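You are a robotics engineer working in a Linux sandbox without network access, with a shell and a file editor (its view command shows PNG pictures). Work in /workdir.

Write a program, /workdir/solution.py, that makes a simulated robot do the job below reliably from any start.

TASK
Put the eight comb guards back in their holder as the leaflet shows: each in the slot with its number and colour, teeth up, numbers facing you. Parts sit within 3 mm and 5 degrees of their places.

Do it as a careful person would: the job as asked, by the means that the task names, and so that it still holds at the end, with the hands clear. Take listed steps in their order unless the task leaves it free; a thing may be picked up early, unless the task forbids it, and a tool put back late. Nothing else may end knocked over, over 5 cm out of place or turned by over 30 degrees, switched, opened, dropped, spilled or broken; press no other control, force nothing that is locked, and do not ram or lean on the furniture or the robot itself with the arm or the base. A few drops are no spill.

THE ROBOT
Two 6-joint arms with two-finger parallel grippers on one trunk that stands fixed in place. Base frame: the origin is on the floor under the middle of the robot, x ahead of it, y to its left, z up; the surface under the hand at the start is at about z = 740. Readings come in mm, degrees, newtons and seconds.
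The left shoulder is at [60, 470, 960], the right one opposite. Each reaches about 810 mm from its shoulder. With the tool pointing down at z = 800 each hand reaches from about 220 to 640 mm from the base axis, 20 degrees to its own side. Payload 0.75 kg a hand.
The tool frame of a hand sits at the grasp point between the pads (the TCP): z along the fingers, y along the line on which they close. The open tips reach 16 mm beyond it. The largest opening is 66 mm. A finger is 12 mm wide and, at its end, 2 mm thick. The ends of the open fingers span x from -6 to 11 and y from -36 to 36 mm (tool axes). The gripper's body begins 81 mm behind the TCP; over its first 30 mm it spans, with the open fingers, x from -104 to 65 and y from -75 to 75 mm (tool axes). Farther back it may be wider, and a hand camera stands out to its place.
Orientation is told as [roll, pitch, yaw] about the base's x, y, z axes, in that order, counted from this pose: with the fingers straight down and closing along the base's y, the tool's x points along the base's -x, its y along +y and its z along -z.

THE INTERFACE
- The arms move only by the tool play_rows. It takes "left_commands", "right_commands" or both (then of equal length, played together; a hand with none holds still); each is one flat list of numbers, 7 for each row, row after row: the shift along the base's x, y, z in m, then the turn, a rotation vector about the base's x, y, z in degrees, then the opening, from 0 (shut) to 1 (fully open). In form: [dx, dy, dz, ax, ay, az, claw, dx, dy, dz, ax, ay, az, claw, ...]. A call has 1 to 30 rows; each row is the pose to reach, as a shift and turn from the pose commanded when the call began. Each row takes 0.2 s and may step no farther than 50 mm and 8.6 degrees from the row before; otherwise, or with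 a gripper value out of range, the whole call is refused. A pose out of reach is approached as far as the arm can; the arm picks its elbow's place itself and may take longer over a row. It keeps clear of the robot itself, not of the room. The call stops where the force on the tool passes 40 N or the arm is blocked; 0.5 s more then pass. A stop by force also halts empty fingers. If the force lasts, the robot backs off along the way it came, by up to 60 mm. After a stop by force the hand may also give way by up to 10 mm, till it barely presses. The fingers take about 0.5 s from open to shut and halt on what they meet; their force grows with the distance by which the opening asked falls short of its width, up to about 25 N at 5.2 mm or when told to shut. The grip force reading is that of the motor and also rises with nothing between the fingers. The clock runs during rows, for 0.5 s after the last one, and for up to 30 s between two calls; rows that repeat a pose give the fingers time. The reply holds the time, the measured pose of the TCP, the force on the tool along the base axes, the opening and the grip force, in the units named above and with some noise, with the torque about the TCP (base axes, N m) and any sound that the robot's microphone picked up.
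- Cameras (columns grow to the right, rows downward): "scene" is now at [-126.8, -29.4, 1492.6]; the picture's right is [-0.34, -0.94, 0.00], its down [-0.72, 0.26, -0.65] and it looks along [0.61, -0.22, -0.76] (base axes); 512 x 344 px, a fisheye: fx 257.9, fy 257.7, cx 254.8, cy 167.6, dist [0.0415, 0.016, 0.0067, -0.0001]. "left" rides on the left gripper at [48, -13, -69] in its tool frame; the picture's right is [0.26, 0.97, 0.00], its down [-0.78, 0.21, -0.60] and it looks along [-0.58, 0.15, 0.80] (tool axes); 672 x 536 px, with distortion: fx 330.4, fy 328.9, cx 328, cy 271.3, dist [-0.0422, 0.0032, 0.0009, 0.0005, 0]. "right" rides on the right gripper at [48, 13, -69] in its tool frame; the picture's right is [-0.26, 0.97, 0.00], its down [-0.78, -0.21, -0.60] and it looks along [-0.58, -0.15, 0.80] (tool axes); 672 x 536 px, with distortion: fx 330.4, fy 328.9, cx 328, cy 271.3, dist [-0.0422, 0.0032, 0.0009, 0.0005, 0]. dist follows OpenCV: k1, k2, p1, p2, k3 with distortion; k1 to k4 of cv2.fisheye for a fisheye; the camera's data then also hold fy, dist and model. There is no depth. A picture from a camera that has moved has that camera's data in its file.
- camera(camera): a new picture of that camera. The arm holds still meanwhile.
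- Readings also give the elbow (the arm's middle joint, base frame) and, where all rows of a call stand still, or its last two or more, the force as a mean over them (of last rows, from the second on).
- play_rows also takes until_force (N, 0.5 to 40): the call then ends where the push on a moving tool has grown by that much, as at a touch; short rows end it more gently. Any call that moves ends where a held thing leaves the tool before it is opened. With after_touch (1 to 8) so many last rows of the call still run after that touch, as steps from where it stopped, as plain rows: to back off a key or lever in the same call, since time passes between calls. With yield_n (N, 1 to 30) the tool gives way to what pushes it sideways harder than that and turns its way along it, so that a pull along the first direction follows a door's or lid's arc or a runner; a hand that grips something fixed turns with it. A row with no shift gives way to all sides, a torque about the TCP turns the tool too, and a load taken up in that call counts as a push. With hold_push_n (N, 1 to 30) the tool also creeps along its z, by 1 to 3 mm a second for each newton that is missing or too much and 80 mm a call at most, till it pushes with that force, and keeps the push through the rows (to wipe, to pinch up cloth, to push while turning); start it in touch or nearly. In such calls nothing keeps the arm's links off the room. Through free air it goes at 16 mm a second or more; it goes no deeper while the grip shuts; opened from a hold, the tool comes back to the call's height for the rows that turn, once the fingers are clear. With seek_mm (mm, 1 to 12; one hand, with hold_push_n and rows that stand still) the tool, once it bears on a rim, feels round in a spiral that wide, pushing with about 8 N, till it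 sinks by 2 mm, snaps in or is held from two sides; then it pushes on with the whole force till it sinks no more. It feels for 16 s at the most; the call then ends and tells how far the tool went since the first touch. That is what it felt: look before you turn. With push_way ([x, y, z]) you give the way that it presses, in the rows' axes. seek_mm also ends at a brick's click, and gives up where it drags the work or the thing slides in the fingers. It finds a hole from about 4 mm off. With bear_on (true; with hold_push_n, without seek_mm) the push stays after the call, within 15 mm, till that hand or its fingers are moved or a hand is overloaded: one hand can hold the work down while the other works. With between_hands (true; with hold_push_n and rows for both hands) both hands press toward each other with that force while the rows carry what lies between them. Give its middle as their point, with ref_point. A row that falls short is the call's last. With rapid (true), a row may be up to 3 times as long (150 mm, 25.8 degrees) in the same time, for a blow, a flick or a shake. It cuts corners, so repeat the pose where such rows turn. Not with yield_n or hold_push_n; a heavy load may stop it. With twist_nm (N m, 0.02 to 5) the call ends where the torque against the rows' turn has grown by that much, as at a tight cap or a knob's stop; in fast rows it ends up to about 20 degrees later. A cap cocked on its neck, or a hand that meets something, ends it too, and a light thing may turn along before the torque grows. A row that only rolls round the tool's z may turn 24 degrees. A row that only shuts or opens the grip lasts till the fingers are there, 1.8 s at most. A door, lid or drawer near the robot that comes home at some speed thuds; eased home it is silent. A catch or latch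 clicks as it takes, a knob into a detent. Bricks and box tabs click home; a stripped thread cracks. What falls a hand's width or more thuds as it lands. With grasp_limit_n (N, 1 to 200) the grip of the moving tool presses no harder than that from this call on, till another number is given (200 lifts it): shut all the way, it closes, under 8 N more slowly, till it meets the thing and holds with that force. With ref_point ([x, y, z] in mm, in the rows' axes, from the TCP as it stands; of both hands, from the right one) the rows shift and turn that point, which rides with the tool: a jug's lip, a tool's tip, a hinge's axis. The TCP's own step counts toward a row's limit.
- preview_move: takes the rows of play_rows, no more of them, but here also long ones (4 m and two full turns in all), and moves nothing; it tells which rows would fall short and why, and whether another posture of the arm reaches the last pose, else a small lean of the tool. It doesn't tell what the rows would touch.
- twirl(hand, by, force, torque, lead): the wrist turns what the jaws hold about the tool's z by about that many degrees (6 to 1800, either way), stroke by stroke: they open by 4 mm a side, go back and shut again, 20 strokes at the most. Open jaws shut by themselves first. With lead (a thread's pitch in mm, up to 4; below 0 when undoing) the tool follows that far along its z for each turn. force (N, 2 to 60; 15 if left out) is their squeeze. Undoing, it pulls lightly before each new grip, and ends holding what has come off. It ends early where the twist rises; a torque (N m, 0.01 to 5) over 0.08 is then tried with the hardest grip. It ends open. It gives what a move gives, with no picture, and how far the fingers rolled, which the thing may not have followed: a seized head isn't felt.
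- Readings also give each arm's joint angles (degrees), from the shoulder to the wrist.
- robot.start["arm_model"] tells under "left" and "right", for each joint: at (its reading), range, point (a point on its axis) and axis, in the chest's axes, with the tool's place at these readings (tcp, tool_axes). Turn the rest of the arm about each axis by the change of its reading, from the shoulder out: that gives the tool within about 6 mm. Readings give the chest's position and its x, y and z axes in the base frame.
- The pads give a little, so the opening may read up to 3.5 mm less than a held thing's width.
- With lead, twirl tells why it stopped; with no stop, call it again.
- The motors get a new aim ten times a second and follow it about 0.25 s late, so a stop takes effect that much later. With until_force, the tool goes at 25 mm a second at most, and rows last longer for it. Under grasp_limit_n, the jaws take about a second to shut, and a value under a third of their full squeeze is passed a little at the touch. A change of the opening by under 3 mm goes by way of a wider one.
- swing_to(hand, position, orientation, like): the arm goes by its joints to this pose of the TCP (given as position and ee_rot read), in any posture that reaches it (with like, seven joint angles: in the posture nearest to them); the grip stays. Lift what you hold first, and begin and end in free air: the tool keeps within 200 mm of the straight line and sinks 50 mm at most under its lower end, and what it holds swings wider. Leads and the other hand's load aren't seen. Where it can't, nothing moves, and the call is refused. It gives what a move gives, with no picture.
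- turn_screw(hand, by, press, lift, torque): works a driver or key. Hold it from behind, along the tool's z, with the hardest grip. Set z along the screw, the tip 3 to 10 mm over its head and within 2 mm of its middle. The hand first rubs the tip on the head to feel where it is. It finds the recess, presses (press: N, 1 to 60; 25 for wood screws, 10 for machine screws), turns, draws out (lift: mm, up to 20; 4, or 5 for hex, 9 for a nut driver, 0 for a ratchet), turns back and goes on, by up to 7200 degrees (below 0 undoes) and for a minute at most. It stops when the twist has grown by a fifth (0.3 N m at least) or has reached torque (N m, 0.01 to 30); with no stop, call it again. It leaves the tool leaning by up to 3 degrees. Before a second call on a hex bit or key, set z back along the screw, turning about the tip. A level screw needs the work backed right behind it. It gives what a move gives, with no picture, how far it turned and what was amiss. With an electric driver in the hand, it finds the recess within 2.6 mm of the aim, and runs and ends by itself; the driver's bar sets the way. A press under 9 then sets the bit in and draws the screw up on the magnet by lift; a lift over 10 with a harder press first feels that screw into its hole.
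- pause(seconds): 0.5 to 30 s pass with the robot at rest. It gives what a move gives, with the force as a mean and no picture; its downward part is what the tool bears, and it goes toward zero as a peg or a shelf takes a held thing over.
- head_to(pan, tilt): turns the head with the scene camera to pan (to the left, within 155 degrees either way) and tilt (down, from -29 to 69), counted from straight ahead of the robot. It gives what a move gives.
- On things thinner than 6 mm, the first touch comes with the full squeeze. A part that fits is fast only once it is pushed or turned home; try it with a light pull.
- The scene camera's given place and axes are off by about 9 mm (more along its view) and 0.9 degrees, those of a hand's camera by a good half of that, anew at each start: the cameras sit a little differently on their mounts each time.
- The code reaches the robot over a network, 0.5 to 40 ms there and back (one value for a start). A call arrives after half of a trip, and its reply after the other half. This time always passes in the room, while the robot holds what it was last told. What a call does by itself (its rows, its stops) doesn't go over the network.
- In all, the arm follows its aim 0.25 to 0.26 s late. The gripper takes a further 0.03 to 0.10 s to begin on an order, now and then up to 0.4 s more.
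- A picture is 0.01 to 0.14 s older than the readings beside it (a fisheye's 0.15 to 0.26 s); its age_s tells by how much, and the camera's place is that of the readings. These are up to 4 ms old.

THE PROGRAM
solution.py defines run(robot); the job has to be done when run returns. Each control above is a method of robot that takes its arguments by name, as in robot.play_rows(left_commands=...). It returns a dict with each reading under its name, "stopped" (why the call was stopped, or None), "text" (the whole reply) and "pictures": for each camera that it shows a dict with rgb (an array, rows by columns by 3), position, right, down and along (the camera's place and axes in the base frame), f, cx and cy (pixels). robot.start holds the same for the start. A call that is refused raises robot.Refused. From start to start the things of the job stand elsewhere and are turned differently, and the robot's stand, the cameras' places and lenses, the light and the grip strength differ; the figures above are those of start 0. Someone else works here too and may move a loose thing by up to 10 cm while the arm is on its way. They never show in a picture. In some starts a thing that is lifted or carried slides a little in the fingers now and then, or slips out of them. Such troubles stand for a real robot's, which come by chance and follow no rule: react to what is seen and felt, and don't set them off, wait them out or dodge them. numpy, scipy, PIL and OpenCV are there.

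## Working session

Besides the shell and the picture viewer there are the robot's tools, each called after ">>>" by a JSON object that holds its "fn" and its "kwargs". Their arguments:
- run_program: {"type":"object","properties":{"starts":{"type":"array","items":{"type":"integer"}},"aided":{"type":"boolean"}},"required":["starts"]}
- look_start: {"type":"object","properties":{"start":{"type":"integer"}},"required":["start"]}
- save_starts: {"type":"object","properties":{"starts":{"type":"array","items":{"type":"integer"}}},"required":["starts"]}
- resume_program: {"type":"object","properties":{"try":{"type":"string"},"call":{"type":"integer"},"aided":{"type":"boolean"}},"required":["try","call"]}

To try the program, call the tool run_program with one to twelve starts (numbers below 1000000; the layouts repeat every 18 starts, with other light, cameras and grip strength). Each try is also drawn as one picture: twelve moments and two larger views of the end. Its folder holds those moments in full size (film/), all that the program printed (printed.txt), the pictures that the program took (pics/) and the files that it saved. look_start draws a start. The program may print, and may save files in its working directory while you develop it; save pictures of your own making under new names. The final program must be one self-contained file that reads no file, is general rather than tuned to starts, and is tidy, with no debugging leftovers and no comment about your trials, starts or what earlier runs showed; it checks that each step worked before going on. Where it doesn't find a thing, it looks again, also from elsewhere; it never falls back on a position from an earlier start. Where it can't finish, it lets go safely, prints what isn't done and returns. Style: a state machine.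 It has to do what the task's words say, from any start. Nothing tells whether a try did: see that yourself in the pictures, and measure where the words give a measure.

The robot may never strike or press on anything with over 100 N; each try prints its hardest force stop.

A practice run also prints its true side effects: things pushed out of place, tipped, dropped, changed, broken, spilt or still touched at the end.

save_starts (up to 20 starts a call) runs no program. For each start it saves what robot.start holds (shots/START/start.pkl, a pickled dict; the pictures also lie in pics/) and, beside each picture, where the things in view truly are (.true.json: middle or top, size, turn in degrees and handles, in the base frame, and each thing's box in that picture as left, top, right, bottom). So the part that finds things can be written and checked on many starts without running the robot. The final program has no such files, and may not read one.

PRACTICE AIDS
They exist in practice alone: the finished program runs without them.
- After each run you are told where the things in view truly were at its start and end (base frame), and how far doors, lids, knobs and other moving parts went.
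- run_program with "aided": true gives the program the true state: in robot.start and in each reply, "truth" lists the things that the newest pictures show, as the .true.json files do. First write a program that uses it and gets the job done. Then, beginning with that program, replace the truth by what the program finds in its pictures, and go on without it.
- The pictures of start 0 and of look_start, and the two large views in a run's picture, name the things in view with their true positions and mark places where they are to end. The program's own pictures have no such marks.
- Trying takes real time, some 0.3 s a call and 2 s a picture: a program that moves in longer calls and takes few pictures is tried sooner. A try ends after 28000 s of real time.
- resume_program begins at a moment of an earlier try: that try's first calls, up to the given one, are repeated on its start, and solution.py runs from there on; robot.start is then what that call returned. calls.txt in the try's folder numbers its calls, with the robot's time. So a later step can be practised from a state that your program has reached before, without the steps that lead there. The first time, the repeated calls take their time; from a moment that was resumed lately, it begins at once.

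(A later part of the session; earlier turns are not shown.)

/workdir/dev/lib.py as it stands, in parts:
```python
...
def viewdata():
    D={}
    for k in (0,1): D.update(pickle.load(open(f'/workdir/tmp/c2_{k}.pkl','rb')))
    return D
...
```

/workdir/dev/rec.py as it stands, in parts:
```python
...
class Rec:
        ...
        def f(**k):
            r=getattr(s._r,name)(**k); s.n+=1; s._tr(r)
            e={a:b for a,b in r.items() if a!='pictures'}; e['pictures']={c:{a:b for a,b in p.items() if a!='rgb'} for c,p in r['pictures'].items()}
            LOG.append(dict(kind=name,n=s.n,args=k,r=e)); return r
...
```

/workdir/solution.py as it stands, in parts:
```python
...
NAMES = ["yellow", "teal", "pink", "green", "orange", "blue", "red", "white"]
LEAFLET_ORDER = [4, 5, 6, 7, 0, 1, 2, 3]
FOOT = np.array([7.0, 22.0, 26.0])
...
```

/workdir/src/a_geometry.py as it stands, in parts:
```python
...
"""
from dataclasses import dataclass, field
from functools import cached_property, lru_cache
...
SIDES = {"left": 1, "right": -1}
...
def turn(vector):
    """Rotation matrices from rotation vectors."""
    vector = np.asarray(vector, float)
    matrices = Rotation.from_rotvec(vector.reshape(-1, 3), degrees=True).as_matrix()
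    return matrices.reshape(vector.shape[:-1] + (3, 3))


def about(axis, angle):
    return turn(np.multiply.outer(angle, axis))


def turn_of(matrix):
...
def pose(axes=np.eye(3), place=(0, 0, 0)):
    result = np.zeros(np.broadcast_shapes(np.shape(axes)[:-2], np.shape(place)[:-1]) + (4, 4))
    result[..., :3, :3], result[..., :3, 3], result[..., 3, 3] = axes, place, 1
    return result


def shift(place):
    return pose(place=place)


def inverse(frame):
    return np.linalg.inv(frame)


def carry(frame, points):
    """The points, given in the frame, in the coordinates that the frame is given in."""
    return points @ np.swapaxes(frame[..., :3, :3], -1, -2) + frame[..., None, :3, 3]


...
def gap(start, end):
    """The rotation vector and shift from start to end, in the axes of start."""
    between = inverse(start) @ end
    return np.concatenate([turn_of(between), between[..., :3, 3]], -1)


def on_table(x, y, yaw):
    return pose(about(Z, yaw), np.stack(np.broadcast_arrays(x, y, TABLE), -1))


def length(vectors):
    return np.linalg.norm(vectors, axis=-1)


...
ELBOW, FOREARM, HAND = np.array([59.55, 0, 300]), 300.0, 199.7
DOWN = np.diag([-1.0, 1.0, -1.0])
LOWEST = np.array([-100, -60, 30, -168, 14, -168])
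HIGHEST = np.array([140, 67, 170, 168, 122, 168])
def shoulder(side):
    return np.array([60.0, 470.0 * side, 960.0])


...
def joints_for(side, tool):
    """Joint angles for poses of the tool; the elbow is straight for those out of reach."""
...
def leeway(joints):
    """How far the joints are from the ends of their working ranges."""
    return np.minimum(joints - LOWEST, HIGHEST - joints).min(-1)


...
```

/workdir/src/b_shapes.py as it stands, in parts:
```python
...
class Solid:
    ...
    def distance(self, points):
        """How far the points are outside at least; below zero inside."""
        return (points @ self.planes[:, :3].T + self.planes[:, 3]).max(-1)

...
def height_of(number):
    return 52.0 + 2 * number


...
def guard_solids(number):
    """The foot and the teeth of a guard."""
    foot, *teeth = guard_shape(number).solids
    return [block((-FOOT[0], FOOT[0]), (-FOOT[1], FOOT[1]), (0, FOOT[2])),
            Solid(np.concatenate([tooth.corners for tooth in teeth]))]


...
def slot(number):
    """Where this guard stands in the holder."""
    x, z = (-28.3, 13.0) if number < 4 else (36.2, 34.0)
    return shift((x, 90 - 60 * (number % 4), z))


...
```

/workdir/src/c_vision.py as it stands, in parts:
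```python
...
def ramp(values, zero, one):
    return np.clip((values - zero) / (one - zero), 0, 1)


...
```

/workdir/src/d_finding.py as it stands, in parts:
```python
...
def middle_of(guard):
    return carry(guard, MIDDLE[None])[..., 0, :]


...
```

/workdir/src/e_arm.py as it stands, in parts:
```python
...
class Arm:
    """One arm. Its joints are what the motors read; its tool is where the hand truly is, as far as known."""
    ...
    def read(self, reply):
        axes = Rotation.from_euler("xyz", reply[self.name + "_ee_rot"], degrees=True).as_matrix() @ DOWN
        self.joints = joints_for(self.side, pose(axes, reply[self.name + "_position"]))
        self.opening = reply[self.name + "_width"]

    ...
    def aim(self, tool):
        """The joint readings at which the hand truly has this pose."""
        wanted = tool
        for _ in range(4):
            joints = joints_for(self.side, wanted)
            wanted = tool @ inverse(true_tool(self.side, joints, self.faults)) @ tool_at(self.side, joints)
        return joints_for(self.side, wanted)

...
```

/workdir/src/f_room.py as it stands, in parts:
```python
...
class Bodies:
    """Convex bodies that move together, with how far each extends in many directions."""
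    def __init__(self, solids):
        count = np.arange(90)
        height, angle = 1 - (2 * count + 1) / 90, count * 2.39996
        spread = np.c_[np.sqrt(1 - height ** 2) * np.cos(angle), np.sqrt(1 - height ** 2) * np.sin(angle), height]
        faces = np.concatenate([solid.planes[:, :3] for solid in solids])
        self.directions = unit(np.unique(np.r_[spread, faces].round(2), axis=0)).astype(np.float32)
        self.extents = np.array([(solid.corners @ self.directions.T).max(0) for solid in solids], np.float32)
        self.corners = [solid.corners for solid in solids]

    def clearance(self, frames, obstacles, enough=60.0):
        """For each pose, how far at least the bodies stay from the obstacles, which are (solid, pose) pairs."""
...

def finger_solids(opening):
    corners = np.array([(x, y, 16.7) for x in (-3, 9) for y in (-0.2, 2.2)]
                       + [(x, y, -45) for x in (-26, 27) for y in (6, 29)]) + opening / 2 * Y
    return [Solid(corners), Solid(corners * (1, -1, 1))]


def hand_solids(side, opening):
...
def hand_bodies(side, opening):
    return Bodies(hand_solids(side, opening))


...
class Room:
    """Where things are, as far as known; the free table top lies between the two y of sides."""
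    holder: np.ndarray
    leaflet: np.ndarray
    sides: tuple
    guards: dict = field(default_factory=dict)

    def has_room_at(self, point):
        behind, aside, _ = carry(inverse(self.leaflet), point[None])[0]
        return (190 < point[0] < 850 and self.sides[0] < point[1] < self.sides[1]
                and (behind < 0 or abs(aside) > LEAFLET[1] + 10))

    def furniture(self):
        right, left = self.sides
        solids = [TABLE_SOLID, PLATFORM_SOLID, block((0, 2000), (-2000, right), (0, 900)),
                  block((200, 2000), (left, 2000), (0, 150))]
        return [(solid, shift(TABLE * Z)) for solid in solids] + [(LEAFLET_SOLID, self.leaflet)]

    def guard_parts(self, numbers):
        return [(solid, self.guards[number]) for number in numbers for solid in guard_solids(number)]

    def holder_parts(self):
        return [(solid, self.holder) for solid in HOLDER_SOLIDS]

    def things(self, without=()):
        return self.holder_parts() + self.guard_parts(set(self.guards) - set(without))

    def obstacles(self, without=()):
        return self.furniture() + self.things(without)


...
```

```bash
cd /workdir; export OMP_NUM_THREADS=1 OPENBLAS_NUM_THREADS=1; cat > tmp/s2r.py <<'E'
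import sys; sys.path.insert(0,'dev')
from lib import *
O=sum([pickle.load(open(f'tmp/s2_{k}.pkl','rb')) for k in (0,1)],[]); good=[]; print(len(O),np.mean([r['t'] for r in O])); nb=0
for r in O:
    if not r['fits']: print('nopatch',r['d'],r['k'],NAMES[r['n']],int(r['dist']),np.round(r['dd'])); continue
    off=np.median([q['fits'][0][2][:3,3]-q['G'][:3,3] for q in O if q['d']==r['d'] and q['fits'] and length(q['G'][:3,3]-r['G'][:3,3])<250],0)
    sh,seen,M=r['fits'][0]; e=gap(shift(off)@r['G'],M); ok=length(e[:3])<4 and length(e[3:5])<4.5
    alt=[f[0] for f in r['fits'] if length(gap(M,f[2])[:3])>20]
    if ok: good.append((sh,sh-max(alt,default=0),r['n'],*e,r['dist']))
    elif (nb:=nb+1)<25: print('BAD',r['d'][4:],r['k'],NAMES[r['n']],int(r['dist']),'%.2f %.2f'%(sh,r['share0']),e[2:].round(),r['eye'].round(),np.round(alt[:1],2))
g=np.array(good); print(nb,len(g),np.percentile(g[:,0],[1,5,25,50,75]),g[:,3:].std(0))
for n in range(8): print(n,np.percentile(g[g[:,2]==n,0],[0,10,50]),np.percentile(g[g[:,2]==n,1],[0,10,50]))
E
python3 tmp/s2r.py
```

```text
629 0.5803053803587945
BAD start16 18 white 303 0.50 0.81 [ 3.  6. -0.  1.] [-220. -154.  165.] [0.37]
BAD start16 66 white 327 0.46 0.63 [ -5.   3. -20.   0.] [108. 267. 188.] [0.3]
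BAD start16 68 pink 239 0.54 0.62 [-179.    1.   -1.   -4.] [ -7.  20. 271.] [0.53]
BAD start7 20 white 328 0.55 0.74 [-180.   17.    0.    3.] [-256.    4.  231.] [0.3]
BAD start7 61 teal 319 0.47 0.56 [ 2. -2.  4.  4.] [-82. 223. 248.] [0.31]
BAD start7 63 pink 286 0.58 0.61 [-0. -2. -4.  1.] [ -95. -149.  252.] [0.34]
BAD start7 72 white 194 0.31 0.51 [-8.  2. 39.  0.] [ -31. -170.  120.] [0.23]
BAD start15 64 white 324 0.54 0.74 [174.  16.  -1.   1.] [-268.   34.  212.] [0.3]
BAD start6 60 blue 317 0.43 0.51 [ 0. -2.  7.  3.] [-94. 256. 183.] [0.39]
BAD start6 68 white 149 0.27 0.75 [-0.  4.  4. -1.] [-109.  -41.  131.] [0.24]
BAD start5 36 orange 302 0.60 0.60 [-0.  0. -6. -1.] [-178.  -83.  258.] [0.4]
BAD start5 68 white 292 0.47 0.59 [-9.  4.  1.  1.] [ -28. -235.  204.] [0.41]
BAD start13 67 white 263 0.49 0.77 [-175.   19.    0.   -1.] [-206.  -36.  193.] [0.38]
BAD start12 43 white 289 0.49 0.84 [-2.  0.  5.  0.] [  82. -192.  236.] [0.23]
BAD start12 55 teal 325 0.40 0.44 [-7. -4. -6. -4.] [ 36. 280. 184.] [0.37]
BAD start8 43 pink 279 0.56 0.40 [0. 2. 4. 0.] [ 64. 211. 206.] [0.46]
BAD start8 103 white 302 0.31 0.52 [151.  -0.  -0.   0.] [112. 175. 254.] [0.2]
nopatch 010_start8 119 white 235 [97.]
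nopatch 010_start3 12 red 256 []
nopatch 010_start3 26 red 271 []
BAD start3 93 red 288 0.31 0.32 [ 1.  2. -6.  2.] [ 129. -233.  142.] [0.28]
BAD start10 49 white 298 0.39 0.83 [ 0. -0. 20.  2.] [  39. -234.  213.] [0.24]
BAD start10 61 white 292 0.46 0.46 [-2.  0.  8.  1.] [ -14. -234.  201.] [0.38]
BAD start1 50 white 286 0.45 0.67 [-1. -1. 19.  1.] [  87. -233.  184.] [0.28]
BAD start1 59 yellow 324 0.74 0.78 [-1. -2.  4. -0.] [-65. 276. 194.] [0.34]
22 604 [0.47 0.54 0.64 0.71 0.77] [ 0.22  0.22  0.61  0.89  1.06  1.04 45.23]
0 [0.39 0.54 0.67] [0.1  0.17 0.26]
1 [0.49 0.6  0.7 ] [0.01 0.13 0.23]
2 [0.5  0.57 0.7 ] [0.02 0.11 0.2 ]
3 [0.51 0.59 0.72] [0.06 0.18 0.31]
4 [0.46 0.61 0.74] [0.05 0.19 0.34]
5 [0.37 0.57 0.71] [0.05 0.2  0.33]
6 [0.54 0.63 0.74] [0.09 0.27 0.41]
7 [0.47 0.54 0.7 ] [0.06 0.14 0.32]
```

```bash
cd /workdir; export OMP_NUM_THREADS=1 OPENBLAS_NUM_THREADS=1; cat > tmp/a.py <<'E'
import sys; sys.path.insert(0,'dev')
from lib import *
D=viewdata(); st=pickle.load(open('shots/0/start.pkl','rb')); print([j['range'] for j in st['arm_model']['left']['joints']] if 'joints' in st['arm_model']['left'] else st['arm_model']['left'])
for H,ns in ((on_table(550,30,0),(6,1,2)),(on_table(600,-15,0),(5,6,1,2))):
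  for n in ns:
    room=Room(H,on_table(740,0,0),(-600,600),{m:H@slot(m) for m in LEAFLET_ORDER[:LEAFLET_ORDER.index(n)]})
    side=1 if (H@slot(n))[1,3]>=0 else -1
    for z in (30,38,46):
        th=np.arange(35,81,5); g=pose(about(Y,-th)@DOWN,(0,0,z))@shift((-3,0,-13)); T=H@slot(n)@g
        q=joints_for(side,np.stack([T,shift(18*Z)@T])); c=hand_bodies(side,50).clearance(T,room.obstacles()); ct=hand_bodies(side,62).clearance(on_table(400,0,0)@g,room.furniture()[:1])
        print(int(H[0,3]),n,z,' '.join('%d:%d/%d/%d'%v for v in zip(th,q[...,2].min(0),c,ct)))
E
python3 tmp/a.py
```

```text
{'at': [59.67, 9.26, 0.0, 71.75, -0.04, 99.62, 59.63], 'range': [[-175.0, 175.0], [-104.0, 70.0], [0.0, 0.0], [2.0, 178.0], [-175.0, 175.0], [-105.0, 126.0], [-175.0, 175.0]], 'point': [[60.0, 470.0, -48.1], [60.0, 470.0, 0.0], [60.0, 470.0, 0.0], [114.0, 377.6, 286.5], [213.8, 207.1, 317.8], [263.7, 121.9, 333.4], [263.1, 122.9, 228.7]], 'axis': [[0.0, 0.0, -1.0], [0.8631, 0.505, 0.0], [0.0, 0.0, 0.0], [0.8631, 0.505, 0.0], [-0.4987, 0.8525, -0.1564], [0.8631, 0.505, 0.0006], [0.005, -0.0098, 0.9999]], 'slides': [False, False, False, False, False, False, False], 'tcp': [262.8, 123.8, 133.7], 'tool_axes': [[-1.0, -0.0001, 0.0042], [-0.0001, 1.0, 0.0098], [-0.0042, 0.0098, -0.9999]]}
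550 6 30 35:11/-1/23 40:11/0/23 45:21/0/23 50:32/0/23 55:38/0/18 60:42/1/10 65:44/2/1 70:45/3/-6 75:46/3/-13 80:45/0/-21
550 6 38 35:11/1/31 40:11/1/31 45:21/2/31 50:32/2/31 55:38/2/26 60:42/3/18 65:45/3/9 70:46/4/1 75:47/4/-5 80:46/5/-13
550 6 46 35:11/4/39 40:11/4/39 45:20/4/39 50:32/4/39 55:38/4/34 60:42/4/26 65:45/4/17 70:47/5/9 75:47/5/2 80:47/5/-5
550 1 30 35:67/1/23 40:71/1/23 45:74/2/23 50:76/2/23 55:78/3/18 60:79/3/10 65:80/3/1 70:80/4/-6 75:80/0/-13 80:79/-8/-21
550 1 38 35:67/3/31 40:71/4/31 45:74/4/31 50:76/4/31 55:78/5/26 60:80/5/18 65:81/5/9 70:81/5/1 75:81/5/-5 80:80/0/-13
550 1 46 35:67/6/39 40:71/6/39 45:74/6/39 50:76/6/39 55:78/6/34 60:80/6/26 65:81/6/17 70:81/6/9 75:81/6/2 80:81/6/-5
550 2 30 35:43/1/23 40:49/1/23 45:53/2/23 50:56/2/23 55:58/2/18 60:60/3/10 65:61/3/1 70:61/4/-6 75:61/0/-13 80:60/-8/-21
550 2 38 35:43/3/31 40:49/4/31 45:53/4/31 50:56/4/31 55:59/4/26 60:60/4/18 65:61/4/9 70:62/5/1 75:62/5/-5 80:61/0/-13
550 2 46 35:43/6/39 40:49/6/39 45:53/6/39 50:56/6/39 55:59/6/34 60:61/6/26 65:62/6/17 70:62/6/9 75:62/6/2 80:62/6/-5
600 5 30 35:11/0/23 40:11/0/23 45:11/0/23 50:11/0/23 55:11/1/18 60:21/1/10 65:28/2/1 70:31/3/-6 75:32/4/-13 80:31/0/-21
600 5 38 35:11/2/31 40:11/2/31 45:11/2/31 50:11/2/31 55:11/3/26 60:22/3/18 65:29/3/9 70:32/4/1 75:33/4/-5 80:33/5/-13
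600 5 46 35:11/4/39 40:11/4/39 45:11/4/39 50:11/4/39 55:11/5/34 60:23/5/26 65:30/5/17 70:33/5/9 75:34/5/2 80:34/5/-5
600 6 30 35:11/-1/23 40:11/0/23 45:21/0/23 50:33/0/23 55:39/0/18 60:44/1/10 65:46/2/1 70:48/3/-6 75:49/3/-13 80:48/0/-21
600 6 38 35:11/1/31 40:11/1/31 45:21/2/31 50:33/2/31 55:40/2/26 60:44/3/18 65:47/3/9 70:49/4/1 75:49/4/-5 80:49/5/-13
600 6 46 35:11/4/39 40:11/4/39 45:20/4/39 50:33/4/39 55:40/4/34 60:44/4/26 65:47/4/17 70:49/5/9 75:50/5/2 80:50/5/-5
600 1 30 35:25/1/23 40:36/1/23 45:42/2/23 50:47/2/23 55:50/3/18 60:53/3/10 65:54/3/1 70:55/4/-6 75:55/0/-13 80:54/-8/-21
600 1 38 35:25/3/31 40:36/4/31 45:43/4/31 50:47/4/31 55:51/5/26 60:53/5/18 65:55/5/9 70:56/5/1 75:56/5/-5 80:55/0/-13
600 1 46 35:24/6/39 40:36/6/39 45:43/6/39 50:48/6/39 55:51/6/34 60:54/6/26 65:55/6/17 70:56/6/9 75:56/6/2 80:56/6/-5
600 2 30 35:45/1/23 40:51/1/23 45:56/2/23 50:59/2/23 55:62/2/18 60:64/3/10 65:65/3/1 70:66/4/-6 75:66/0/-13 80:65/-8/-21
600 2 38 35:45/3/31 40:51/4/31 45:56/4/31 50:59/4/31 55:62/4/26 60:64/4/18 65:66/4/9 70:66/5/1 75:66/5/-5 80:66/0/-13
600 2 46 35:45/6/39 40:51/6/39 45:56/6/39 50:60/6/39 55:63/6/34 60:65/6/26 65:66/6/17 70:67/6/9 75:67/6/2 80:66/6/-5
```

```bash
cd /workdir; export OMP_NUM_THREADS=1 OPENBLAS_NUM_THREADS=1; python3 - <<'E'
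p='src/a_geometry.py'; s=open(p).read()
s=s.replace("LOWEST = np.array([-100, -60, 30, -168, 14, -168])","LOWEST = np.array([-100, -60, 24, -168, 14, -168])")
s=s.replace('''def about(axis, angle):
    return turn(np.multiply.outer(angle, axis))
''','''def about(axis, angle):
    cross, angle = np.cross(np.eye(3), axis), np.radians(angle)[..., None, None]
    return np.eye(3) + np.sin(angle) * cross + (1 - np.cos(angle)) * (cross @ cross)
''')
open(p,'w').write(s)
p='src/f_room.py'; s=open(p).read()
i=s.index('        self.corners = [solid.corners'); j=s.index('def finger_solids')
s=s[:i]+'''        self.corners = np.concatenate([solid.corners for solid in solids])
        self.firsts = np.cumsum([0] + [len(solid.corners) for solid in solids[:-1]])

    def clearance(self, frames, obstacles, enough=60.0):
        """For each pose, how far at least the bodies stay from the obstacles, which are (solid, pose) pairs."""
        shape, frames = frames.shape[:-2], frames.reshape(-1, 4, 4)
        least, undo = np.full(len(frames), float(enough)), inverse(frames)
        low, high = self.corners.min(0), self.corners.max(0)
        for solid, place in obstacles:
            centre = solid.corners.mean(0)
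            local = carry(undo, carry(place, centre[None]))[:, 0]
            near = np.flatnonzero(length(local - local.clip(low, high)) < least + length(solid.corners - centre).max())
            planes = (solid.planes @ inverse(place) @ frames[near]).astype(np.float32)
            heights = planes[..., :3] @ self.corners.T.astype(np.float32) + planes[..., 3:]
            apart = np.minimum.reduceat(heights, self.firsts, -1).max(1)
            close = apart.min(1) < least[near]
            near, apart = near[close], apart[close]
            local = carry(undo[near] @ place, solid.corners).astype(np.float32)
            beyond = ((local @ self.directions.T).min(1)[:, None] - self.extents).max(2)
            least[near] = np.minimum(least[near], np.maximum(apart, beyond).min(1))
        return least.reshape(shape)


'''+s[j:]
open(p,'w').write(s)
E
cat > src/g_plan.py <<'E'


# ---------------------------------------------------------------- planning

PINCH = np.array([3.0, 0, 13])
WIDE, NARROW, IN_HOLDER = 62, 38, 49
HOVER, LIFT = 55.0, 22.0
REGRASP, BLOCKED, NEVER = 1.0, 3.0, 1000.0
SPOTS = on_table(*(values.ravel() for values in np.meshgrid(
    np.arange(260, 430, 50), np.arange(-400, 401, 80), np.arange(0, 360, 20))))


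@dataclass
class Grasp:
    """The tool's pose in the guard's frame, the opening on the way in and when shut, and what speaks against it."""
    hold: np.ndarray
    opening: int
    width: float
    flaw: float = 0.0


@dataclass
class Move:
    """Take a guard with this arm and grasp to the target, which is its slot or a spot on the table."""
    number: int
    arm: Arm
    grasp: Grasp
    target: np.ndarray
    to_slot: bool
    cost: float


@lru_cache(None)
def grasps(number):
    """Ways to pinch a guard: across its width, or across its thickness near one end."""
    angles = np.r_[np.arange(-180, 180, 10), 55, 65]
    high = [((-1, 0, 46), 0.3)] if height_of(number) > 57 else []
    kinds = [(about(Y, -angles), point, WIDE, 2 * FOOT[1], flaw) for point, flaw in
             [((-1, 0, 38), 0), ((0, 0, 30), 0.05), ((0, 0, 19), 0.15), ((-3, 0, 17), 0.3), ((3, 0, 17), 0.3)] + high]
    teeth = guard_solids(number)[1]
    back = next(x for x in np.arange(20, 0, -0.25) if teeth.distance(np.array([x, 0, 43])) <= 0)
    for y in (-14, 14):
        kinds += [(about(X, angles) @ about(Z, 90), (0, y, 14), NARROW, 2 * FOOT[0], 0.5),
                  (about(X, angles) @ about(Z, 90), (back / 2 - 3, y, 39), NARROW, back + 6, 1.0)]
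    found, guard = [], [(solid, np.eye(4)) for solid in guard_solids(number)]
    for axes, point, opening, width, flaw in kinds:
        holds = pose(np.r_[axes @ DOWN, axes @ DOWN @ about(Z, 180)], point) @ shift(-PINCH)
        fits = ((hand_bodies(1, opening).clearance(holds, guard) > 5)
                & (hand_bodies(1, width).clearance(holds, guard) > -1.5))
        found += [Grasp(hold, opening, width, flaw) for hold in holds[fits]]
    return found


def holds_of(some):
    return np.array([grasp.hold for grasp in some]).reshape(-1, 4, 4)


def stations(tools):
    """Where the hand is while it grips at these poses, before it goes in and when it has lifted."""
    return np.stack([tools, tools @ shift(-HOVER * Z), shift(LIFT * Z) @ tools])


class Planner:
    """Chooses moves by their cost; a loose guard in the way counts as one more thing to move."""

    def __init__(self, room, arms):
        self.room, self.arms = room, arms

    def effort(self, arm, number, tools, opening, rough=False, loose=True):
        """The cost of gripping or letting go of a guard with the hand at these poses."""
        cost = np.full(tools.shape[:-2], NEVER)
        able = np.array(leeway(joints_for(arm.side, tools)) > (10 if rough else -20))
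        way = stations(tools[able])
        joints = joints_for(arm.side, way) if rough else arm.aim(way)
        margin = np.where(np.abs(joints - joints[0]).max((0, 2)) < 50, leeway(joints).min(0), -1)
        kept = margin > (10 if rough else 0)
        able[able] = kept
        way, hand = way[:2, kept], hand_bodies(arm.side, opening)
        least, plenty = (0.5, 6) if opening == IN_HOLDER else (2.5, 12)
        seated = self.room.guard_parts(self.room.seated - {number})
        fixed = hand.clearance(way, self.room.furniture()[1:] + self.room.holder_parts() + seated, plenty).min(0)
        table = hand.clearance(way[0], self.room.furniture()[:1], 16)
        total = (0.8 * ramp(margin[kept], 22, 0) ** 2 + ramp(fixed, plenty, 0) ** 2 + 0.6 * ramp(table, 16, 0) ** 2
                 + NEVER * ((fixed < least) | (table < (5 if rough else 1))))
        for other in self.room.loose - {number} if loose else ():
            clear = hand.clearance(way, self.room.guard_parts([other]), 20).min(0)
            total += np.where(clear < 6, BLOCKED, ramp(clear, 20, 0))
        cost[able] = total
        return cost

    def picking(self, arm, number, loose=True):
        """The cost of each grasp of a guard where it is."""
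        every = grasps(number)
        cost, openings = np.array([grasp.flaw for grasp in every]), np.array([grasp.opening for grasp in every])
        for opening in (WIDE, NARROW):
            tools = self.room.guards[number] @ holds_of(every)[openings == opening]
            cost[openings == opening] += self.effort(arm, number, tools, opening, loose=loose)
        return cost

    def inserting(self, arm, number, some):
        """The cost of putting a guard into its slot with each grasp; the camera has to see the slot."""
        holds = holds_of(some)
        suited = np.array([grasp.opening == WIDE for grasp in some]) & (holds[:, 2, 0] < -0.4) & (holds[:, 0, 2] > 0.4)
        return self.effort(arm, number, self.room.slot(number) @ holds, IN_HOLDER) + NEVER * ~suited

    def free_spots(self, number):
        spots = SPOTS[[self.room.has_room_at(spot[:3, 3]) for spot in SPOTS]]
        others = self.room.things(without=[number])
        return spots[Bodies(guard_solids(number)).clearance(spots, others, 35) >= 35]

    def remaining(self, number, spots):
        """For each spot, the cost of getting a guard from there into its slot."""
        some = [grasp for grasp in grasps(number) if grasp.opening == WIDE and grasp.hold[2, 2] < -0.3
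                and carry(grasp.hold, PINCH[None])[0, 2] > 35]
        flaws = np.array([grasp.flaw for grasp in some])[:, None]
        options = [(self.effort(arm, number, spots @ holds_of(some)[:, None], WIDE, rough=True),
                    self.inserting(arm, number, some)) for arm in self.arms]
        left = np.full(len(spots), NEVER)
        for _ in range(2):
            left = np.min([(there + flaws + np.minimum(direct, (there + left).min(1) + REGRASP)[:, None]).min(0)
                           for there, direct in options], 0)
        return left

    def out_of_the_way(self, number, spots, move):
        """The cost of leaving a guard at each spot while others go into the holder, first by this move."""
        x, y, _ = carry(inverse(self.room.holder), spots[:, :3, 3]).T
        cost = 2 * BLOCKED * ((x > -220) & (np.abs(y) < 230)) + 0.8 * (np.abs(y) < 170)
        for other in self.room.loose - {number}:
            cost = cost + ramp(length(spots[:, :2, 3] - middle_of(self.room.guards[other])[:2]), 170, 60)
        hands = [(solid, place @ move.grasp.hold @ shift(-back * Z)) for solid in hand_solids(move.arm.side, WIDE)
                 for place in (self.room.guards[move.number], move.target) for back in (0, HOVER)]
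        return cost + 2 * BLOCKED * (Bodies(guard_solids(number)).clearance(spots, hands, 20) < 20)

    def best_move(self, number, options, waiting=None):
        """The cheapest move by one of the options, which are (cost, arm, grasp); it clears the way for a waiting one."""
        moves = []
        for cost, arm, grasp in options if waiting is None else ():
            cost += self.inserting(arm, number, [grasp])[0]
            moves.append(Move(number, arm, grasp, self.room.slot(number), True, cost))
        if min((move.cost for move in moves), default=NEVER) > 1.5 * REGRASP:
            spots = self.free_spots(number)
            left = self.remaining(number, spots).clip(0, 20) + REGRASP
            left += 0.0003 * length(spots[:, :3, 3] - self.room.guards.get(number, self.room.holder)[:3, 3])
            if waiting is not None:
                left += self.out_of_the_way(number, spots, waiting)
            for cost, arm, grasp in options:
                total = cost + left + self.effort(arm, number, spots @ grasp.hold, grasp.opening, rough=True)
                moves.append(Move(number, arm, grasp, spots[total.argmin()], False, total.min()))
        return min((move for move in moves if move.cost < NEVER), key=lambda move: move.cost, default=None)

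    def move_for(self, number, waiting=None):
        options = [(cost, arm, grasp) for arm in self.arms
                   for cost, grasp in zip(self.picking(arm, number), grasps(number)) if cost < NEVER]
        return self.best_move(number, options, waiting)

    def in_the_way(self, move):
        """The loose guards that the hand would touch in this move."""
        hand = hand_bodies(move.arm.side, move.grasp.opening)
        way = stations(np.stack([self.room.guards[move.number], move.target]) @ move.grasp.hold)[:2]
        return [other for other in sorted(self.room.loose - {move.number}, key=LEAFLET_ORDER.index)
                if hand.clearance(way, self.room.guard_parts([other]), 6).min() < 6]

    def shut_in(self, move):
        """The loose guards that would be hard to get at once this move has filled its slot."""
        room = self.room
        later = Planner(replace(room, guards={**room.guards, move.number: move.target}, seated=room.seated | {move.number}),
                        self.arms)
        ease = lambda planner, other: min(planner.picking(arm, other, loose=False).min() for arm in self.arms)
        return [other for other in room.loose - {move.number}
                if length(room.guards[other][:3, 3] - move.target[:3, 3]) < 280 and ease(later, other) > ease(self, other) + 0.7]

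    def next_move(self, number, waiting=None, chain=()):
        """The next move toward getting this guard into its slot, and the move that it clears the way for."""
        move = self.move_for(number, waiting)
        if move is None:
            return None, None
        first = self.in_the_way(move) + (self.shut_in(move) if move.to_slot else [])
        for other in first:
            if other not in chain and len(chain) < 3:
                found = self.next_move(other, move, chain + (number,))
                if found[0] is not None:
                    return found
        return (None, None) if self.in_the_way(move) else (move, waiting)
E
python3 - <<'E'
p='/workdir/src/f_room.py'; s=open(p).read()
s=s.replace('''    guards: dict = field(default_factory=dict)
''','''    guards: dict = field(default_factory=dict)
    seated: set = field(default_factory=set)

    @property
    def loose(self):
        return set(self.guards) - self.seated

    def slot(self, number):
        return self.holder @ slot(number)
''')
open(p,'w').write(s)
p='/workdir/src/a_geometry.py'; s=open(p).read()
s=s.replace("import dataclass, field","import dataclass, field, replace"); open(p,'w').write(s)
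E
cat > tmp/p1.py <<'E'
import sys; sys.path.insert(0,'dev')
from lib import *
class FR: start=pickle.load(open('shots/0/start.pkl','rb'))
D=viewdata(); ds=sorted(D,key=lambda d:int(d.split('start')[1]))
def desc(m):
    h=m.grasp.hold; p=carry(h,PINCH[None])[0]; w=m.grasp.opening==WIDE
    return '%s%s:%s%d@%d%s>%s'%(NAMES[m.number][0],m.arm.name[0].upper(),'W' if w else 'T',round(np.degrees(np.arctan2(h[0 if w else 1,2],-h[2,2]))),round(p[2]),'u' if h[2,0]<0 else 'o','S' if m.to_slot else '(%d,%d)'%tuple(m.target[:2,3]))+'[%.1f]'%m.cost
if __name__=='__main__':
  for k in map(int,sys.argv[1:]):
    v=D[ds[k]]; arms=[Arm(FR,h) for h in SIDES]; off=np.median([w['pose'][:3,3]-v['G'][w['n']][:3,3] for w in v['V'] if w['cam']!='scene'],0)*(1,1,0)
    for a in arms: a.faults=v['F'][a.side]
    room=Room(v['H'],v['L'],(v['H'][1,3]-620,v['H'][1,3]+640),{n:shift(off)@g for n,g in v['G'].items()}); P=Planner(room,arms); out=[]; t=time.time()
    for n in LEAFLET_ORDER:
        while n not in room.seated and len(out)<40:
            m,w=P.next_move(n)
            if m is None: out.append('FAIL '+NAMES[n]); break
            out.append(('*' if w else '')+desc(m)); room.guards[m.number]=m.target
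            if m.to_slot: room.seated.add(n)
    print(k,len(out),'%.0fs'%(time.time()-t),' '.join(out),flush=True)
E
python3 tmp/p1.py 0 10 & python3 tmp/p1.py 7 13; wait
```

```text
0 13 25s oL:W30@38u>S[0.2] bR:W10@38u>(310,0)[1.3] bL:W50@38u>S[0.3] rL:W0@38o>(410,320)[1.8] rL:W60@38u>S[0.8] wR:W30@46u>S[1.0] yR:W20@38u>(310,-80)[1.1] yL:W30@38u>S[0.0] tL:W-20@38o>(410,160)[1.1] tL:W50@38u>S[0.0] pR:W50@38u>S[0.4] gL:W-20@38o>(360,0)[1.2] gR:W55@38u>S[0.1]
7 12 28s oL:W30@38u>S[0.2] FAIL blue rL:W55@46u>S[1.0] wR:W-20@38o>(360,-160)[1.4] wR:W60@38u>S[0.4] yR:W0@38o>(310,-80)[1.1] yL:W30@38u>S[0.0] tL:W-20@38u>(360,80)[1.1] tL:W50@38u>S[0.0] pR:W50@38u>S[0.4] gL:W-10@38u>(310,80)[1.2] gR:W50@38u>S[0.1]
13 11 20s oL:W-10@38u>(410,400)[1.0] oL:W50@38u>S[0.0] FAIL blue rL:W60@38u>S[1.0] wR:W50@38u>S[0.9] yR:W-40@38o>(310,-80)[1.1] yL:W30@38u>S[0.0] tL:W30@38u>S[0.2] pR:W-20@38u>(360,-80)[1.4] pR:W40@38u>S[0.4] gR:W30@38u>S[0.3]
10 40 166s oL:W55@38u>S[0.4] bR:W-40@38o>(410,-320)[21.0] bR:W-40@38o>(410,-320)[21.0] bR:W-40@38o>(410,-320)[21.0] bR:W-40@38o>(410,-320)[21.0] bR:W-40@38o>(410,-320)[21.0] bR:W-40@38o>(410,-320)[21.0] bR:W-40@38o>(410,-320)[21.0] bR:W-40@38o>(410,-320)[21.0] bR:W-40@38o>(410,-320)[21.0] bR:W-40@38o>(410,-320)[21.0] bR:W-40@38o>(410,-320)[21.0] bR:W-40@38o>(410,-320)[21.0] bR:W-40@38o>(410,-320)[21.0] bR:W-40@38o>(410,-320)[21.0] bR:W-40@38o>(410,-320)[21.0] bR:W-40@38o>(410,-320)[21.0] bR:W-40@38o>(410,-320)[21.0] bR:W-40@38o>(410,-320)[21.0] bR:W-40@38o>(410,-320)[21.0] bR:W-40@38o>(410,-320)[21.0] bR:W-40@38o>(410,-320)[21.0] bR:W-40@38o>(410,-320)[21.0] bR:W-40@38o>(410,-320)[21.0] bR:W-40@38o>(410,-320)[21.0] bR:W-40@38o>(410,-320)[21.0] bR:W-40@38o>(410,-320)[21.0] bR:W-40@38o>(410,-320)[21.0] bR:W-40@38o>(410,-320)[21.0] bR:W-40@38o>(410,-320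)[21.0] bR:W-40@38o>(410,-320)[21.0] bR:W-40@38o>(410,-320)[21.0] bR:W-40@38o>(410,-320)[21.0] bR:W-40@38o>(410,-320)[21.0] bR:W-40@38o>(410,-320)[21.0] bR:W-40@38o>(410,-320)[21.0] bR:W-40@38o>(410,-320)[21.0] bR:W-40@38o>(410,-320)[21.0] bR:W-40@38o>(410,-320)[21.0] bR:W-40@38o>(410,-320)[21.0]
```

```bash
cd /workdir; export OMP_NUM_THREADS=1 OPENBLAS_NUM_THREADS=1; cat > tmp/a.py <<'E'
import sys; sys.path.insert(0,'tmp')
from p1 import *
for k in (7,13,10):
    v=D[ds[k]]; arms=[Arm(FR,h) for h in SIDES]; off=np.median([w['pose'][:3,3]-v['G'][w['n']][:3,3] for w in v['V'] if w['cam']!='scene'],0)*(1,1,0)
    for a in arms: a.faults=v['F'][a.side]
    room=Room(v['H'],v['L'],(v['H'][1,3]-620,v['H'][1,3]+640),{n:shift(off)@g for n,g in v['G'].items()})
    G=room.guards[5] if k!=10 else room.slot(5); print(k,G[:3,3],v['H'][:3,3],v['L'][:3,3],off); R=[]
    for a in arms:
        for g in grasps(5):
            w=stations(G@g.hold); h=hand_bodies(a.side,g.opening); q=a.aim(w)
            c=h.clearance(w[:2],room.holder_parts()).min(); f=h.clearance(w[:2],room.furniture()).min()
            wr=length(w[0,:3,3]-HAND*w[0,:3,2]-shoulder(a.side))
            if c>-3 and f>-3: R.append((wr,desc(Move(5,a,g,G,True,0)),leeway(q),q[0],c,f))
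    for r in sorted(R,key=lambda r:r[0])[:7]: print('  %.0f'%r[0],r[1],r[2].round(),r[3].round(),'%.1f %.1f'%r[4:])
E
python3 tmp/a.py
```

```text
7 [627.69  50.93 740.  ] [555.03  37.12 740.  ] [710.18  80.8  740.  ] [ 4.24  5.77 -0.  ]
  567 bL:W60@46u>S[0.0] [ 3. 13.  5.] [ 47.  64.  52. -71.  39.  97.] -2.1 26.2
  573 bL:W55@46u>S[0.0] [ 3. 13.  5.] [ 46.  64.  49. -60.  39.  86.] -0.5 34.6
  578 bL:W50@46o>S[0.0] [ 2. 13.  5.] [  46.   65.   47.  -50.   41. -103.] -0.4 21.0
  580 bL:W50@46u>S[0.0] [ 2. 13.  4.] [ 46.  65.  45. -48.  42.  74.] 1.1 39.0
  596 bL:W40@46o>S[0.0] [-2. 11.  0.] [  44.   69.   33.  -31.   51. -122.] 2.7 39.3
  599 bL:W40@46u>S[0.0] [-4. 10. -2.] [ 44.  71.  28. -29.  53.  55.] 4.1 39.3
  599 bL:W40@38u>S[0.0] [-5.  9. -3.] [ 44.  72.  28. -29.  53.  55.] -2.7 31.3
13 [646.38  82.61 740.  ] [552.03  29.28 740.  ] [743.36 113.12 740.  ] [ 2.62 -0.93  0.  ]
  617 bL:W55@46o>S[0.0] [-17.  -5. -15.] [19. 84. 11. 56. 70. 98.] -0.6 8.9
  630 bL:W40@46o>S[0.0] [-13. -13. -13.] [ 23.  80.  11.  39.  74. 108.] 0.7 39.3
  632 bL:W40@46u>S[0.0] [-13. -13. -13.] [ 23.  79.  11.  38.  74. -71.] -1.4 39.3
  644 bL:W30@46o>S[0.0] [-13. -13. -13.] [ 25.  78.  11.  29.  78. 114.] 3.4 39.8
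  646 bL:W30@38u>S[0.0] [-13. -13. -13.] [ 26.  78.  11.  28.  78. -66.] -2.2 31.8
  646 bL:W30@46u>S[0.0] [-13. -13. -13.] [ 26.  78.  11.  28.  78. -65.] 2.1 39.8
  660 bL:W20@38o>S[0.0] [-13. -13. -13.] [ 27.  77.  11.  19.  82. 118.] -2.7 32.5
10 [641.44  16.15 774.  ] [605.5  -14.17 740.  ] [780.27 -86.58 740.  ] [4.78 5.45 0.  ]
  596 bL:W80@46u>S[0.0] [-10.   1.  -6.] [ 50.  77.  35. -91.  50. 108.] 10.6 28.7
  597 bL:W70@46o>S[0.0] [-7.  5. -4.] [ 50.  74.  34. -75.  47. -85.] 20.7 8.7
  598 bL:W70@46u>S[0.0] [-7.  5. -4.] [ 50.  74.  33. -74.  47.  93.] 24.5 43.9
  598 bL:W80@38u>S[0.0] [-11.   0.  -8.] [ 50.  78.  33. -91.  50. 108.] 7.7 20.7
  598 bL:W70@38o>S[0.0] [-8.  4. -5.] [ 50.  75.  33. -76.  47. -85.] 18.0 0.7
  599 bL:W70@38u>S[0.0] [-8.  4. -5.] [ 50.  75.  32. -74.  47.  93.] 19.1 35.9
  600 bL:W65@46o>S[0.0] [-7.  6. -4.] [ 49.  74.  31. -66.  47. -94.] 27.0 19.7
```

```bash
cd /workdir; export OMP_NUM_THREADS=1 OPENBLAS_NUM_THREADS=1; cat > tmp/a.py <<'E'
import sys; sys.path.insert(0,'dev')
from lib import *
Q=[]
for f in _g.glob('runs/*/log.pkl') if 0 else __import__('glob').glob('runs/*/log.pkl'):
    try: L=pickle.load(open(f,'rb'))
    except Exception as e: continue
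    for l in L:
        r=l.get('r') if isinstance(l,dict) else None
        if r:
            for h in SIDES:
                if h+'_joint angles' in r: Q.append(list(r[h+'_joint angles'])+[length(np.array(r[h+'_contact_force'])),bool(r.get('stopped'))])
Q=np.array(Q); print(len(Q),Q.min(0),Q.max(0)); print(Q[np.argsort(-Q[:,1])[:40:4]]); print(Q[np.argsort(Q[:,3])[:80:8]])
for k in (10,13): print([t for t in json.load(open(f'shots/{k}/pics/000_scene.true.json')) if 'holder' in t['name'] or 'blue' in t['name']])
E
python3 tmp/a.py
```

```text
3602 [ -12.7   -36.      0.     15.3  -146.5    13.9  -163.7     0.14    0.  ] [ 88.6  63.2   0.  159.9 128.6 118.8 169.6  31.2   0. ]
[[  24.9    63.2     0.     30.5   -19.2   103.3   129.     26.44    0.  ]
 [   9.     59.8     0.     40.1    53.3    81.8    24.      8.2     0.  ]
 [  74.1    59.1     0.     45.1   -58.7    77.7   -66.8    20.88    0.  ]
 [  18.6    59.      0.     40.5    53.4    74.9   -46.3     6.95    0.  ]
 [  16.9    58.5     0.     36.4    -0.1    86.2  -162.9    12.44    0.  ]
 [  16.9    58.4     0.     36.4    -0.1    86.2   -72.9    14.81    0.  ]
 [  63.8    58.      0.     36.2   -45.3    81.6   105.4    13.31    0.  ]
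 [   9.9    57.7     0.     44.5    56.4    84.1   -47.6    20.98    0.  ]
 [   9.9    57.5     0.     44.5    56.2    84.3   -47.6    15.04    0.  ]
 [  10.     57.4     0.     44.6    56.4    84.    -47.4     2.93    0.  ]]
[[  56.1    49.1     0.     15.3     2.8   106.5   146.4     6.78    0.  ]
 [  63.8    58.      0.     36.2   -45.3    81.6   105.4    13.31    0.  ]
 [  16.9    58.5     0.     36.4    -0.1    86.2  -162.9    12.44    0.  ]
 [  41.2    49.3     0.     37.3     0.3    95.7    60.9    15.84    0.  ]
 [  25.1    53.8     0.     38.4    40.     71.1   -70.     11.26    0.  ]
 [  23.3    58.3     0.     39.     47.9    74.8   -75.1    12.04    0.  ]
 [  26.4    57.2     0.     39.7    36.7    74.2   -54.5     5.81    0.  ]
 [  69.8    54.      0.     40.3   -41.9    75.    -21.8    14.69    0.  ]
 [   8.5    53.7     0.     40.9    14.8    90.5    47.6     2.89    0.  ]
 [  61.1    55.4     0.     42.    -45.5    77.7   105.6     6.11    0.  ]]Traceback (most recent call last):
  File "/workdir/tmp/a.py", line 13, in <module>
    for k in (10,13): print([t for t in json.load(open(f'shots/{k}/pics/000_scene.true.json')) if 'holder' in t['name'] or 'blue' in t['name']])
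                                                                                                              ~^^^^^^^^
TypeError: string indices must be integers, not 'str'
```

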